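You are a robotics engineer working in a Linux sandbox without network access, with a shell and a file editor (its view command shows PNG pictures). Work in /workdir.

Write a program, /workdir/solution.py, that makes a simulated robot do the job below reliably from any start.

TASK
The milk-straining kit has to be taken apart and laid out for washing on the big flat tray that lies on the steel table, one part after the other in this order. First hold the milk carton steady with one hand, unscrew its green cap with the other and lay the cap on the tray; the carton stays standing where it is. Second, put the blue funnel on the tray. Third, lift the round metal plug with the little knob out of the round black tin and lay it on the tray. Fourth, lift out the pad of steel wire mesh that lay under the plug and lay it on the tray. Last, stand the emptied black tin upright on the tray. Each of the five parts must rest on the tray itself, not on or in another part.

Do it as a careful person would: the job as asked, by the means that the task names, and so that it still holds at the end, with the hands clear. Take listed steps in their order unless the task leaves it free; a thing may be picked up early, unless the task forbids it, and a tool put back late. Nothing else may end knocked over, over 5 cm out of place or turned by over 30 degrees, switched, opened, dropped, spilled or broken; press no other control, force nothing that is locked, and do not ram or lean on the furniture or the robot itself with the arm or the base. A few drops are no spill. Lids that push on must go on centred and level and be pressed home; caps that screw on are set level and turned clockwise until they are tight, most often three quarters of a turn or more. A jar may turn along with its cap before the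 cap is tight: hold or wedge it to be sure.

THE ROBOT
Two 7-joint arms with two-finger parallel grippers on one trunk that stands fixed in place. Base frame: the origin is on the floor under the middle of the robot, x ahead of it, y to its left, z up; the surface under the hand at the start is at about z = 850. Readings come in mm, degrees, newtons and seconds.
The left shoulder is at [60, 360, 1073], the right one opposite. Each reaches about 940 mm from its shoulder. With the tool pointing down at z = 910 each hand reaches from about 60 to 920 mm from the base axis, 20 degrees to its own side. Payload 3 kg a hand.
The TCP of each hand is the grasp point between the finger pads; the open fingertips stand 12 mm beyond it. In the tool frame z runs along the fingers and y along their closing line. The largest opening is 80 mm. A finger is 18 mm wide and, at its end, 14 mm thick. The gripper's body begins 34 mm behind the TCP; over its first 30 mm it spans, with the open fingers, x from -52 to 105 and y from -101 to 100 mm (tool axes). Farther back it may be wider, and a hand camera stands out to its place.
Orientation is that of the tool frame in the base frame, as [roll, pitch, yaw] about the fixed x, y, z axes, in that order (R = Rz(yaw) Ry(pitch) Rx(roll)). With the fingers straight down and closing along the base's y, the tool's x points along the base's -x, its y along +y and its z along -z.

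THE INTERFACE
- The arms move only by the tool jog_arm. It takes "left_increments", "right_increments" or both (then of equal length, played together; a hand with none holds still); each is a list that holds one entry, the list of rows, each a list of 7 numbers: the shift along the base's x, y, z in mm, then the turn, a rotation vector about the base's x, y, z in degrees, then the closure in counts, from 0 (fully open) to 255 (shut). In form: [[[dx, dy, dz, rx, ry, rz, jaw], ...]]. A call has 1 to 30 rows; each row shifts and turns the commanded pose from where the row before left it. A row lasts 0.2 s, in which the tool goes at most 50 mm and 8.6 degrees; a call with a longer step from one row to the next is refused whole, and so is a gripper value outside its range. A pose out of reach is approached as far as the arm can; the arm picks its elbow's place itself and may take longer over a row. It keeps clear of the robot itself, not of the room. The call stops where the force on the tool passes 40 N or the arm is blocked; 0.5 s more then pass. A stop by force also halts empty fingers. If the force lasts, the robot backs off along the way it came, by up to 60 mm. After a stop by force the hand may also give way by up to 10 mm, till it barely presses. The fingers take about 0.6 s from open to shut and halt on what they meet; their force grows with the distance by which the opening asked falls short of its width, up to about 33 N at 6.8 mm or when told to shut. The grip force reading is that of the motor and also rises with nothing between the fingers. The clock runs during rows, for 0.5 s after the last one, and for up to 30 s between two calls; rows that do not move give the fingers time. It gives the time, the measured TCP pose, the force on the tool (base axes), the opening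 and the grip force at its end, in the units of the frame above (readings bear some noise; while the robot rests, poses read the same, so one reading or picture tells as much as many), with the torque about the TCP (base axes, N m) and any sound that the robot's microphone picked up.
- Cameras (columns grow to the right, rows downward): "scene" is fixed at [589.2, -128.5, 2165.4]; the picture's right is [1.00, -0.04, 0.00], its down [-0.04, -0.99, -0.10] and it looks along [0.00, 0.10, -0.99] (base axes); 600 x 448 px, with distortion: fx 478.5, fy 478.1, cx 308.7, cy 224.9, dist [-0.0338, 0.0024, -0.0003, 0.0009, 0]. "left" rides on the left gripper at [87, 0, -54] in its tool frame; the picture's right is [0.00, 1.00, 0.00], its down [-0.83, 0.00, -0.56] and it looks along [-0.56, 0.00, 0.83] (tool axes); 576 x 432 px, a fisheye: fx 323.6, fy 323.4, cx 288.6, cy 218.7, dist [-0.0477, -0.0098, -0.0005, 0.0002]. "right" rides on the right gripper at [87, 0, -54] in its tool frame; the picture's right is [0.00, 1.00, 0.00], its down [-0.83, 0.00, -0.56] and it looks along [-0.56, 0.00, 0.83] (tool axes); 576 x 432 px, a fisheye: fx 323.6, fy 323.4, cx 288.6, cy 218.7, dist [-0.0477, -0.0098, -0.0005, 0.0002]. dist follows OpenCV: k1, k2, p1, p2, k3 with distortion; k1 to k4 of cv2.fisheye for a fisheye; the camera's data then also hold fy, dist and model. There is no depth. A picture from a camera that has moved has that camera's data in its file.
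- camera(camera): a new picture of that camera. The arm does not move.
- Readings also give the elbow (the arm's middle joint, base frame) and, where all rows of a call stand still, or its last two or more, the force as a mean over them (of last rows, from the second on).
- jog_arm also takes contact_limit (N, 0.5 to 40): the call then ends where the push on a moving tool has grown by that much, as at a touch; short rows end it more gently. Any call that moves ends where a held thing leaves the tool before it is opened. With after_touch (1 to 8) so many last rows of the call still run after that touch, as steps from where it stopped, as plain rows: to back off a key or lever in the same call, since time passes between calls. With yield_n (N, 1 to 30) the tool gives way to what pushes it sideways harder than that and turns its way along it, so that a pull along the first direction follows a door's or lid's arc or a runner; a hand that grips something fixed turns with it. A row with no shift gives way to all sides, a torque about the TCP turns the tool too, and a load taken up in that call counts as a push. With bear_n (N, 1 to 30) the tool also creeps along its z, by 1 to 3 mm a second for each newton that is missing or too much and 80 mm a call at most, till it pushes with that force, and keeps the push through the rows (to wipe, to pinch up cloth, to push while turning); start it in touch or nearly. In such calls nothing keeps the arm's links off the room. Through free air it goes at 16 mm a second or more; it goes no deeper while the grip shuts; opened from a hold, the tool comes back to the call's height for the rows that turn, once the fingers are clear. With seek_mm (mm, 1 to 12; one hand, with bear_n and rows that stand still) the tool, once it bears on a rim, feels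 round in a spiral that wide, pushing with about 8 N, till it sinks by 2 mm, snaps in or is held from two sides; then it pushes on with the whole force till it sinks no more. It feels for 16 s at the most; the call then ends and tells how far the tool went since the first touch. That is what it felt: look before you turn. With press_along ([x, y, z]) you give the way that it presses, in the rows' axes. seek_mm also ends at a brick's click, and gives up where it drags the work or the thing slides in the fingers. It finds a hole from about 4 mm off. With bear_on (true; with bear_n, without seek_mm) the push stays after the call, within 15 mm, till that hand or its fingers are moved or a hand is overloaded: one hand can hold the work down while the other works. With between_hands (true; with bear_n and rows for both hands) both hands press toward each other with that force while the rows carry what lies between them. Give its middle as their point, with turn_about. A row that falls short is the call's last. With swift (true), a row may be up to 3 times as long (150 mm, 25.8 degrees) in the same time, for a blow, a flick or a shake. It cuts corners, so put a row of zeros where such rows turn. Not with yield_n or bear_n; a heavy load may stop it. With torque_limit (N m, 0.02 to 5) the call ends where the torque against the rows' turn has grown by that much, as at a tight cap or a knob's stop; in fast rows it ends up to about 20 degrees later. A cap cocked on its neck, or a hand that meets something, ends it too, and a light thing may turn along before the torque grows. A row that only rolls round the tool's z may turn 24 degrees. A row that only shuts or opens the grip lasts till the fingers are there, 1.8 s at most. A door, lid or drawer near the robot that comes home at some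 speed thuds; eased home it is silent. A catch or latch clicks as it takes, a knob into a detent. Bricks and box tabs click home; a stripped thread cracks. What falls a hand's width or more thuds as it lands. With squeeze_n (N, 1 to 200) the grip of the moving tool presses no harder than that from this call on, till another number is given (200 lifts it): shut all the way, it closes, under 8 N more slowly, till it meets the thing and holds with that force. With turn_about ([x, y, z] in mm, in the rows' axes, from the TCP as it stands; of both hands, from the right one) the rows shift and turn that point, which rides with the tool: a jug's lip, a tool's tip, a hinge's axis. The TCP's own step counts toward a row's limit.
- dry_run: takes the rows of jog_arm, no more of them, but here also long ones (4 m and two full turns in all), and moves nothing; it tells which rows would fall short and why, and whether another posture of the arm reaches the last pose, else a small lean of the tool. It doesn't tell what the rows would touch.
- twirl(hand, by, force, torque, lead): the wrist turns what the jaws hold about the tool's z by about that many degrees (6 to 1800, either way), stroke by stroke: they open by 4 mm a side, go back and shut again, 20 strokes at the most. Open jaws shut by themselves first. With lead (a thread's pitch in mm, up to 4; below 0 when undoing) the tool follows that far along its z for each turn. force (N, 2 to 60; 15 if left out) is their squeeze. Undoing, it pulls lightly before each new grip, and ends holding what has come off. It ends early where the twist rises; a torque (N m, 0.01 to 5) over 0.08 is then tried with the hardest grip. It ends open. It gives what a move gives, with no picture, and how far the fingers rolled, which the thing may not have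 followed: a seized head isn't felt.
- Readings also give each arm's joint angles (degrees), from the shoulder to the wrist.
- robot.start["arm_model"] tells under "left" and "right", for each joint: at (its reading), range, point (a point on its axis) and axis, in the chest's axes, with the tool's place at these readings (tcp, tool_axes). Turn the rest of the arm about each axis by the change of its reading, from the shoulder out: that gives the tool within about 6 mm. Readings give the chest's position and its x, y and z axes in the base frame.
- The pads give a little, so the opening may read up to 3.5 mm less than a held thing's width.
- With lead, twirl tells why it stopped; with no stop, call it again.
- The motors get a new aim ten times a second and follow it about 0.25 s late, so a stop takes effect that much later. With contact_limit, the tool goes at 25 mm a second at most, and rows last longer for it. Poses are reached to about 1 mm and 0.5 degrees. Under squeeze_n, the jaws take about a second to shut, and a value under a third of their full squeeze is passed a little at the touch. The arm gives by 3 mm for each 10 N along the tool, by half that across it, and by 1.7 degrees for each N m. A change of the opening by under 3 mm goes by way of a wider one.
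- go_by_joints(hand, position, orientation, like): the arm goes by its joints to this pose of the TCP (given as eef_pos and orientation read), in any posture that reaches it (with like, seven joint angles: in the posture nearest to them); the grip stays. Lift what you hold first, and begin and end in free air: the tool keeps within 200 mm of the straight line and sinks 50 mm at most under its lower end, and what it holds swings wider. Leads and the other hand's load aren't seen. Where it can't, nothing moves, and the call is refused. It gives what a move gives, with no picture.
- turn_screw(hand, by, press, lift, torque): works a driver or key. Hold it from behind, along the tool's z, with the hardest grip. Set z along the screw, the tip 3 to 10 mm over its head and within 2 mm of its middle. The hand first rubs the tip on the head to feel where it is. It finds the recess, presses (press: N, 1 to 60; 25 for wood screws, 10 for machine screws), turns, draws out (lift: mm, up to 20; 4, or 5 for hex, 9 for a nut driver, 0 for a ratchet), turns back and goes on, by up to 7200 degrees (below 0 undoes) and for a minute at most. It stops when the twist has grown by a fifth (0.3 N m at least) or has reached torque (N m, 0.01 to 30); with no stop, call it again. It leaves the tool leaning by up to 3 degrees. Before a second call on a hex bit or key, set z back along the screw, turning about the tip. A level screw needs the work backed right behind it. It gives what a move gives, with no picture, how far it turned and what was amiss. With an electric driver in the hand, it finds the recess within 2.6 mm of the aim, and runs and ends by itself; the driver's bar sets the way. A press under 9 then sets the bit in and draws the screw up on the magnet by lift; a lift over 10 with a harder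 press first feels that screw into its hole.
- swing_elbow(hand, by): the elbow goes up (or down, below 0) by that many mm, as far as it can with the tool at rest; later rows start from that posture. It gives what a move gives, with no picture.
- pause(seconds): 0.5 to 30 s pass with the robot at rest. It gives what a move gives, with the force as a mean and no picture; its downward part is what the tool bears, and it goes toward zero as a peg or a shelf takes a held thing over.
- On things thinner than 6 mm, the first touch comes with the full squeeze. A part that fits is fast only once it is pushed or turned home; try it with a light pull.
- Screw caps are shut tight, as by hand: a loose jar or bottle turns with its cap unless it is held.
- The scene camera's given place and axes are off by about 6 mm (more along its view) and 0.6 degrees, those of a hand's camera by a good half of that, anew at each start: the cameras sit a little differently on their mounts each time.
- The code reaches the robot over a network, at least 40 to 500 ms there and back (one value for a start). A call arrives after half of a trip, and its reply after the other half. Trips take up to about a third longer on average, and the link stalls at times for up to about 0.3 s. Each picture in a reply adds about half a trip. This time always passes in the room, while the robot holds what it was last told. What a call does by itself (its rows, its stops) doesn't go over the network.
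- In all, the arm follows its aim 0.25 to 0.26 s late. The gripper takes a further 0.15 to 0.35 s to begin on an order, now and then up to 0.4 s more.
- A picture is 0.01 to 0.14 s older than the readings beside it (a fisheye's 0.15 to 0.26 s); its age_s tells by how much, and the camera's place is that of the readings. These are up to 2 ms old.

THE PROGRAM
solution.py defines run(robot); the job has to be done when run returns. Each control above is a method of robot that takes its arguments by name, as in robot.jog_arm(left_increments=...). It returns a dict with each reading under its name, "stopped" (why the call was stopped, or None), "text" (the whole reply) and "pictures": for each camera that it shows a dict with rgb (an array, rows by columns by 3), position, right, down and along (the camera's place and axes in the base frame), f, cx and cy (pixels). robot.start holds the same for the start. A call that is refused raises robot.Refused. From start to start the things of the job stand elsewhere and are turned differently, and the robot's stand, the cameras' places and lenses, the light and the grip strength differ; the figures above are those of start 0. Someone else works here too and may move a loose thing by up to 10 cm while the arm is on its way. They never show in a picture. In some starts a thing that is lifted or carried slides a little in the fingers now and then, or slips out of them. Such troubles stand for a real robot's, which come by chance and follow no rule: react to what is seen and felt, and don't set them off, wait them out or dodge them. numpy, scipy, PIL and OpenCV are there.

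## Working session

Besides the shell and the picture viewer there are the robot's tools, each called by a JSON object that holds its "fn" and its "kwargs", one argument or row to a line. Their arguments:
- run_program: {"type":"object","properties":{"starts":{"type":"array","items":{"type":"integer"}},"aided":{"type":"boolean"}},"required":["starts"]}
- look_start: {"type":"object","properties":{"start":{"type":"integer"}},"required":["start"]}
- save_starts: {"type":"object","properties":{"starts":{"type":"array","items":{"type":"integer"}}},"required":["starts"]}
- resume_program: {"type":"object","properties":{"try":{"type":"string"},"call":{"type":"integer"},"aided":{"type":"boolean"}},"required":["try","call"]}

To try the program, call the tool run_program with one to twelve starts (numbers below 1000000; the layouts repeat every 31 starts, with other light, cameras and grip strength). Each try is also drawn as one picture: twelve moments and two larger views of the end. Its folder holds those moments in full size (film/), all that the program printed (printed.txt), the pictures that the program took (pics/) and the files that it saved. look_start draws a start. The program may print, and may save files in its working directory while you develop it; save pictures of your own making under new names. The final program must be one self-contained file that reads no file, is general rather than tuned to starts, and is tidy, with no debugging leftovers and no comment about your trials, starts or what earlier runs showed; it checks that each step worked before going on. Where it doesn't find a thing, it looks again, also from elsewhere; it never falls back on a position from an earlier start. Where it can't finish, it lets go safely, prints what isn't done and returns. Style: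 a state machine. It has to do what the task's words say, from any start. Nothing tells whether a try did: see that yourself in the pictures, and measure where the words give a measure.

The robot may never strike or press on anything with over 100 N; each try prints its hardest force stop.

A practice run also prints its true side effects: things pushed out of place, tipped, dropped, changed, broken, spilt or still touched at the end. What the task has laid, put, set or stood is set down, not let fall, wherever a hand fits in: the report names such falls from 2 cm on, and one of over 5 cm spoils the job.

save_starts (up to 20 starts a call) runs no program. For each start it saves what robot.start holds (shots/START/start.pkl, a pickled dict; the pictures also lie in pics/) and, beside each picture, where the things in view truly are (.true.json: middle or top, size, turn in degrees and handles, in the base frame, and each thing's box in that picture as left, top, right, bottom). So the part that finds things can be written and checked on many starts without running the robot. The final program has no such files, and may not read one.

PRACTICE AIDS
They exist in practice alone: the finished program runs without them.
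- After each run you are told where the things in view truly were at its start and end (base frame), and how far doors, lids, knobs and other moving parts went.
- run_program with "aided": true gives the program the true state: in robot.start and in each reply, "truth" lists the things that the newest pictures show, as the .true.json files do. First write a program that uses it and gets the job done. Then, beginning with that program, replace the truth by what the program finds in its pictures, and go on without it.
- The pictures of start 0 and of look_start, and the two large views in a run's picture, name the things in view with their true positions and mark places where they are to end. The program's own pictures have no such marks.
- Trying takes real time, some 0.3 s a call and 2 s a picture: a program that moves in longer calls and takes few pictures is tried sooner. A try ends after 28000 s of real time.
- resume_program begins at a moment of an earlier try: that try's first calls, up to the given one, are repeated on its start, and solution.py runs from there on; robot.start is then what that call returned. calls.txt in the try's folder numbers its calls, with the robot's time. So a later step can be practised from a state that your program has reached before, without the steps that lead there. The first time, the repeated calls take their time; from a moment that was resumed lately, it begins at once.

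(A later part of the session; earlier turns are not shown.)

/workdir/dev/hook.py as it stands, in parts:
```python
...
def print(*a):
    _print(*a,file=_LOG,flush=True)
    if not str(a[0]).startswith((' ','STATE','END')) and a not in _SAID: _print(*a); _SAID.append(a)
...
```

View /workdir/view/t105.png

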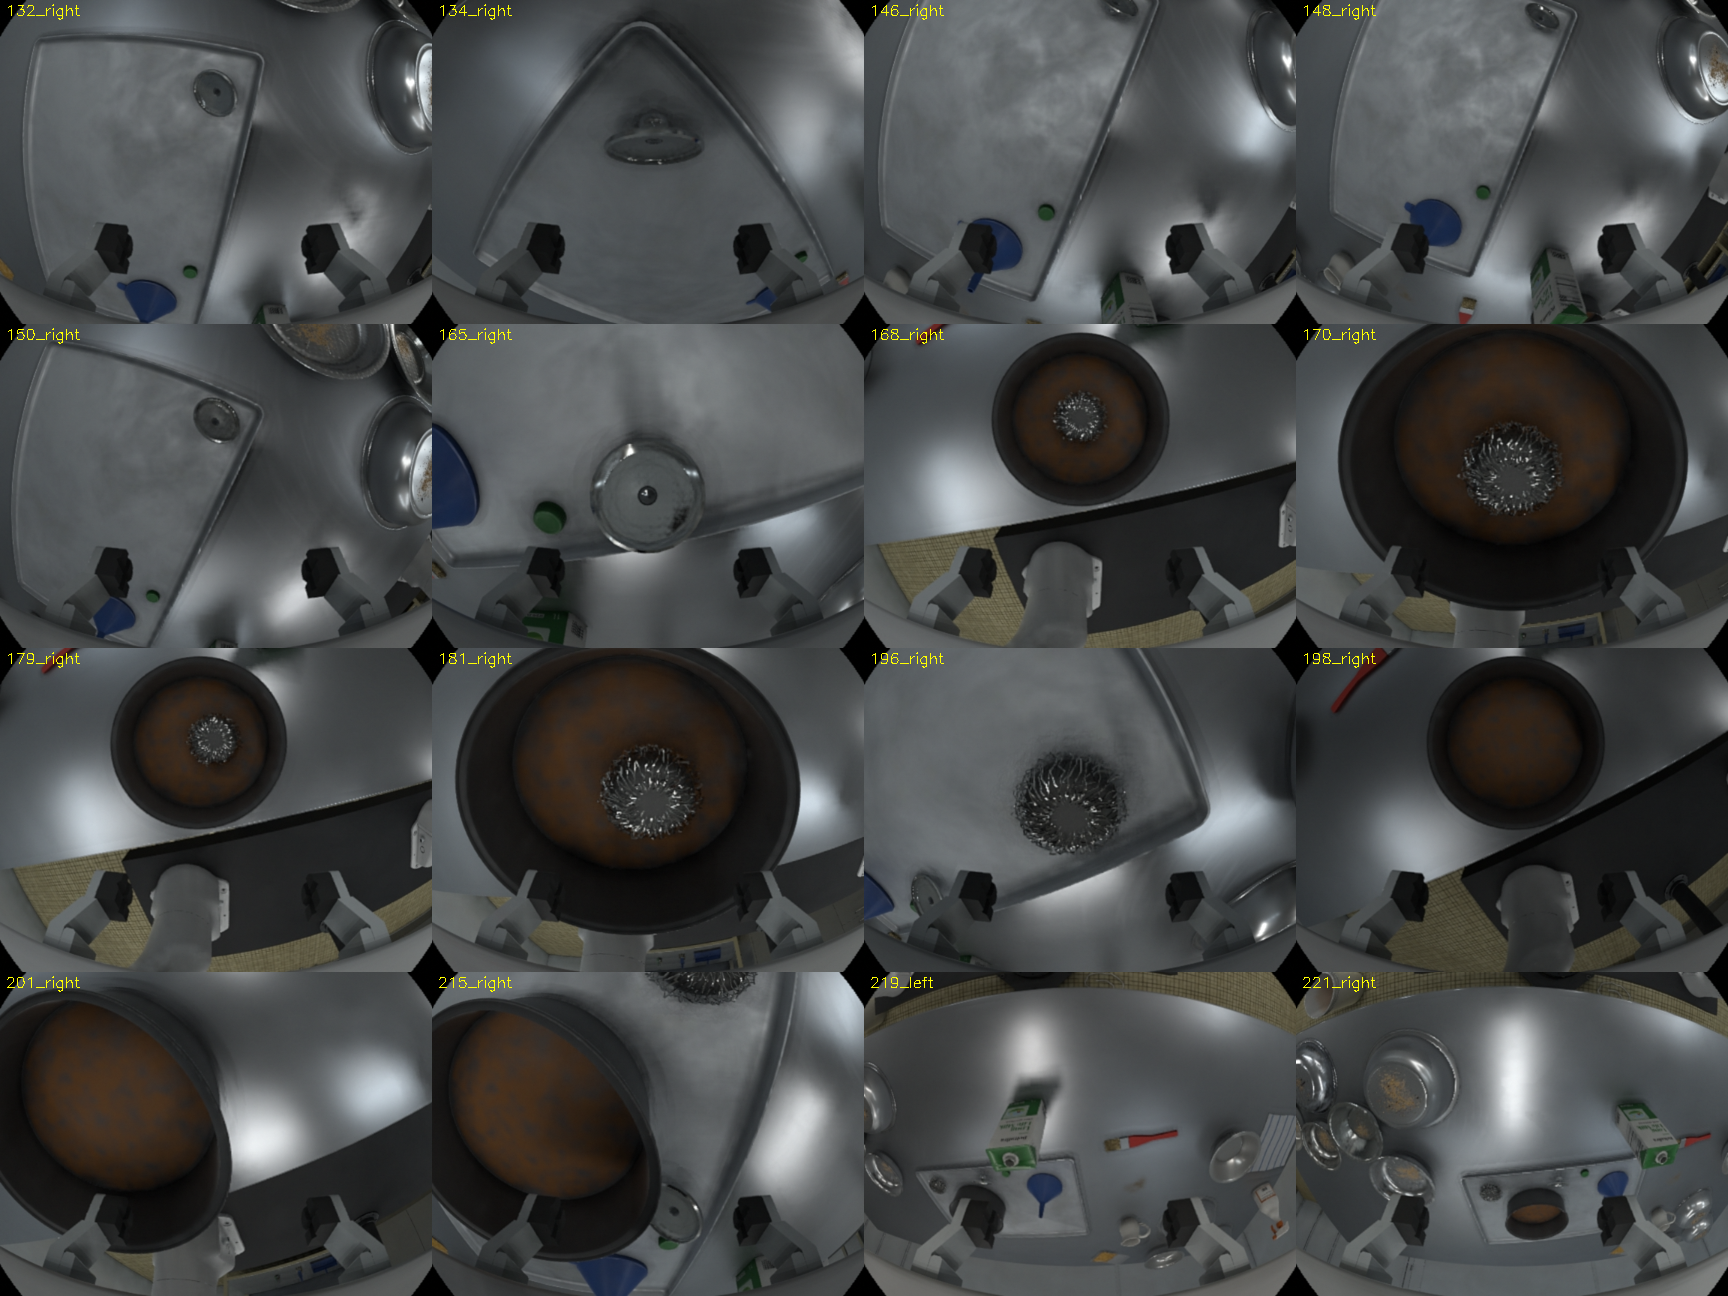

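View /workdir/view/t105b.png

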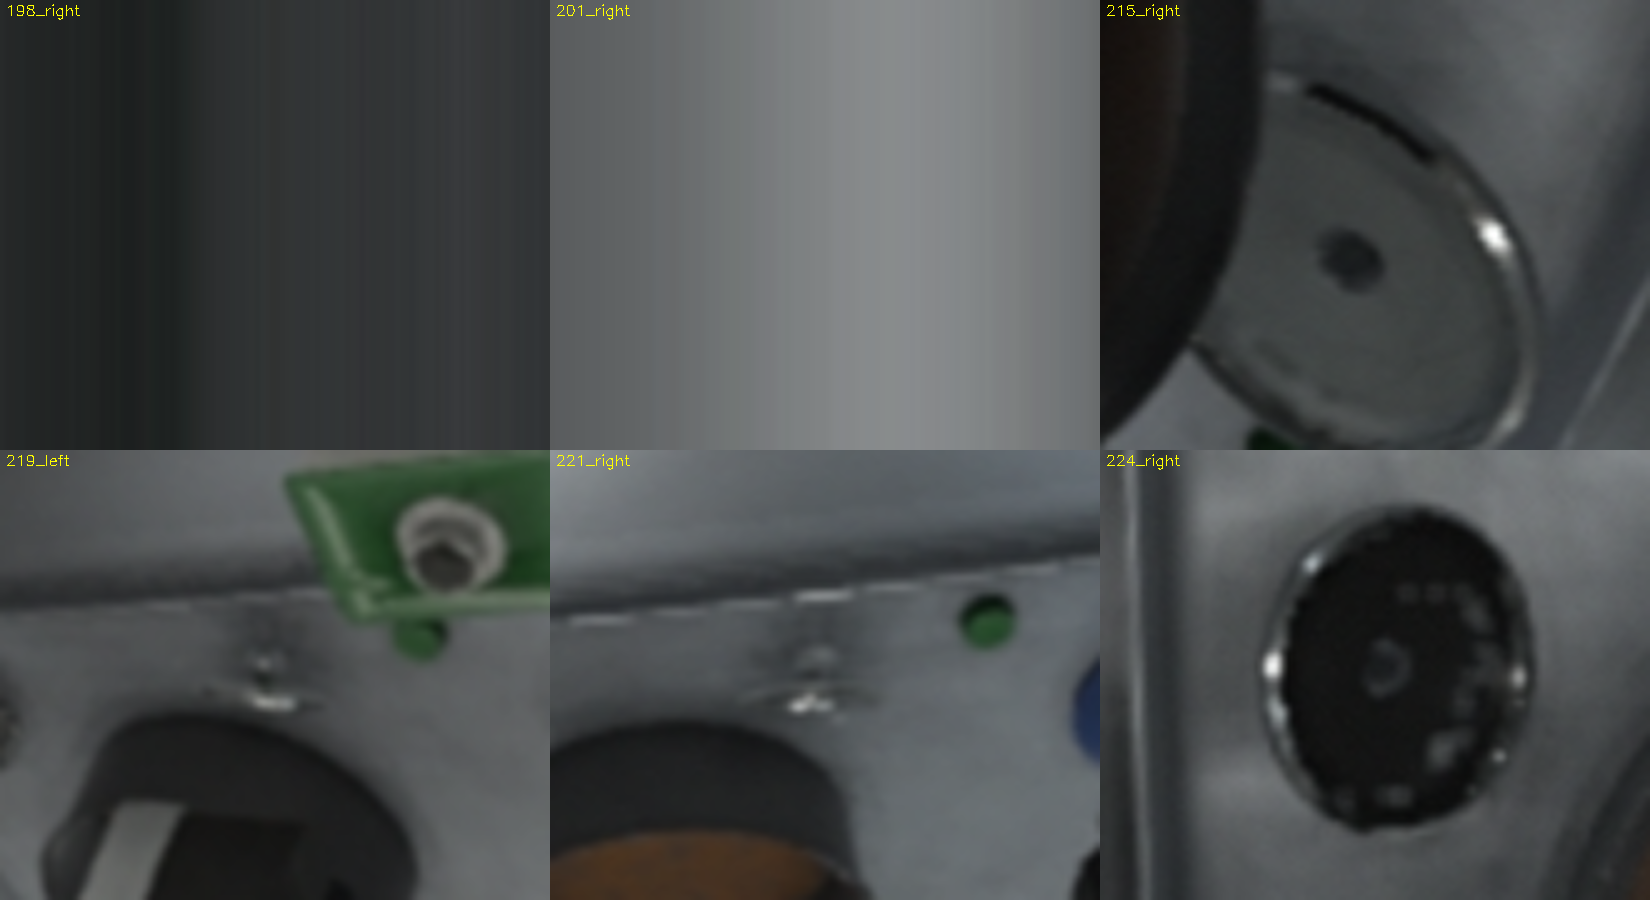

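```bash
cd /workdir && cmp solution.py solution_038.py && echo "final file unchanged"; ls -d runs/03[89]_* runs/040_* | wc -l; grep -l "All five parts lie on the tray" runs/03[89]_*/printed.txt runs/040_*/printed.txt | wc -l; grep -v "All five parts" runs/03[89]_*/printed.txt runs/040_*/printed.txt | sed 's#runs/##; s#/printed.txt##' | cut -c1-150; python3 -c "print(len({s%31 for s in range(70,106)}),'layouts')"
```

```text
final file unchanged
36
36
038_start71:hover (funnel): the funnel has moved
038_start71:place (plug): the part slipped from the left hand
038_start74:hover (tin): the tin has moved
038_start74:hover (tin): the tin has moved
038_start75:hover (funnel): the funnel has moved
038_start80:hover (funnel): the funnel has moved
038_start80:grasp (pad): the pad is no longer in the hand
038_start80:hover (tin): the tin has moved
038_start81:pick (pad): the pad was not where it had been
039_start83:pick (pad): the pad was not where it had been
039_start86:pick (pad): the pad was not where it had been
039_start86:hover (tin): the tin has moved
039_start88:hover (funnel): the funnel has moved
040_start102:place (pad): the part slipped from the left hand
040_start103:place (plug): the part slipped from the left hand
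040_start103:pick (plug): the plug was not where it had been
040_start104:hover (funnel): the funnel has moved
040_start105:place (plug): the part slipped from the right hand
040_start105:pick (plug): the plug was not where it had been
040_start105:confirm (plug): the plug is not seen to lie on the tray
040_start105:place (plug): the part slipped from the right hand
040_start105:pick (plug): the plug was not where it had been
040_start94:grasp (plug): the part slipped from the left hand
040_start94:hover (tin): the tin has moved
040_start97:grasp (pad): the left arm was stopped: stopped in row 2 (left hand): the force on the tool passed its limit at 40 N (the readings are from
040_start98:place (tin): the part slipped from the right hand
040_start98:pick (tin): the tin was not where it had been
31 layouts
```

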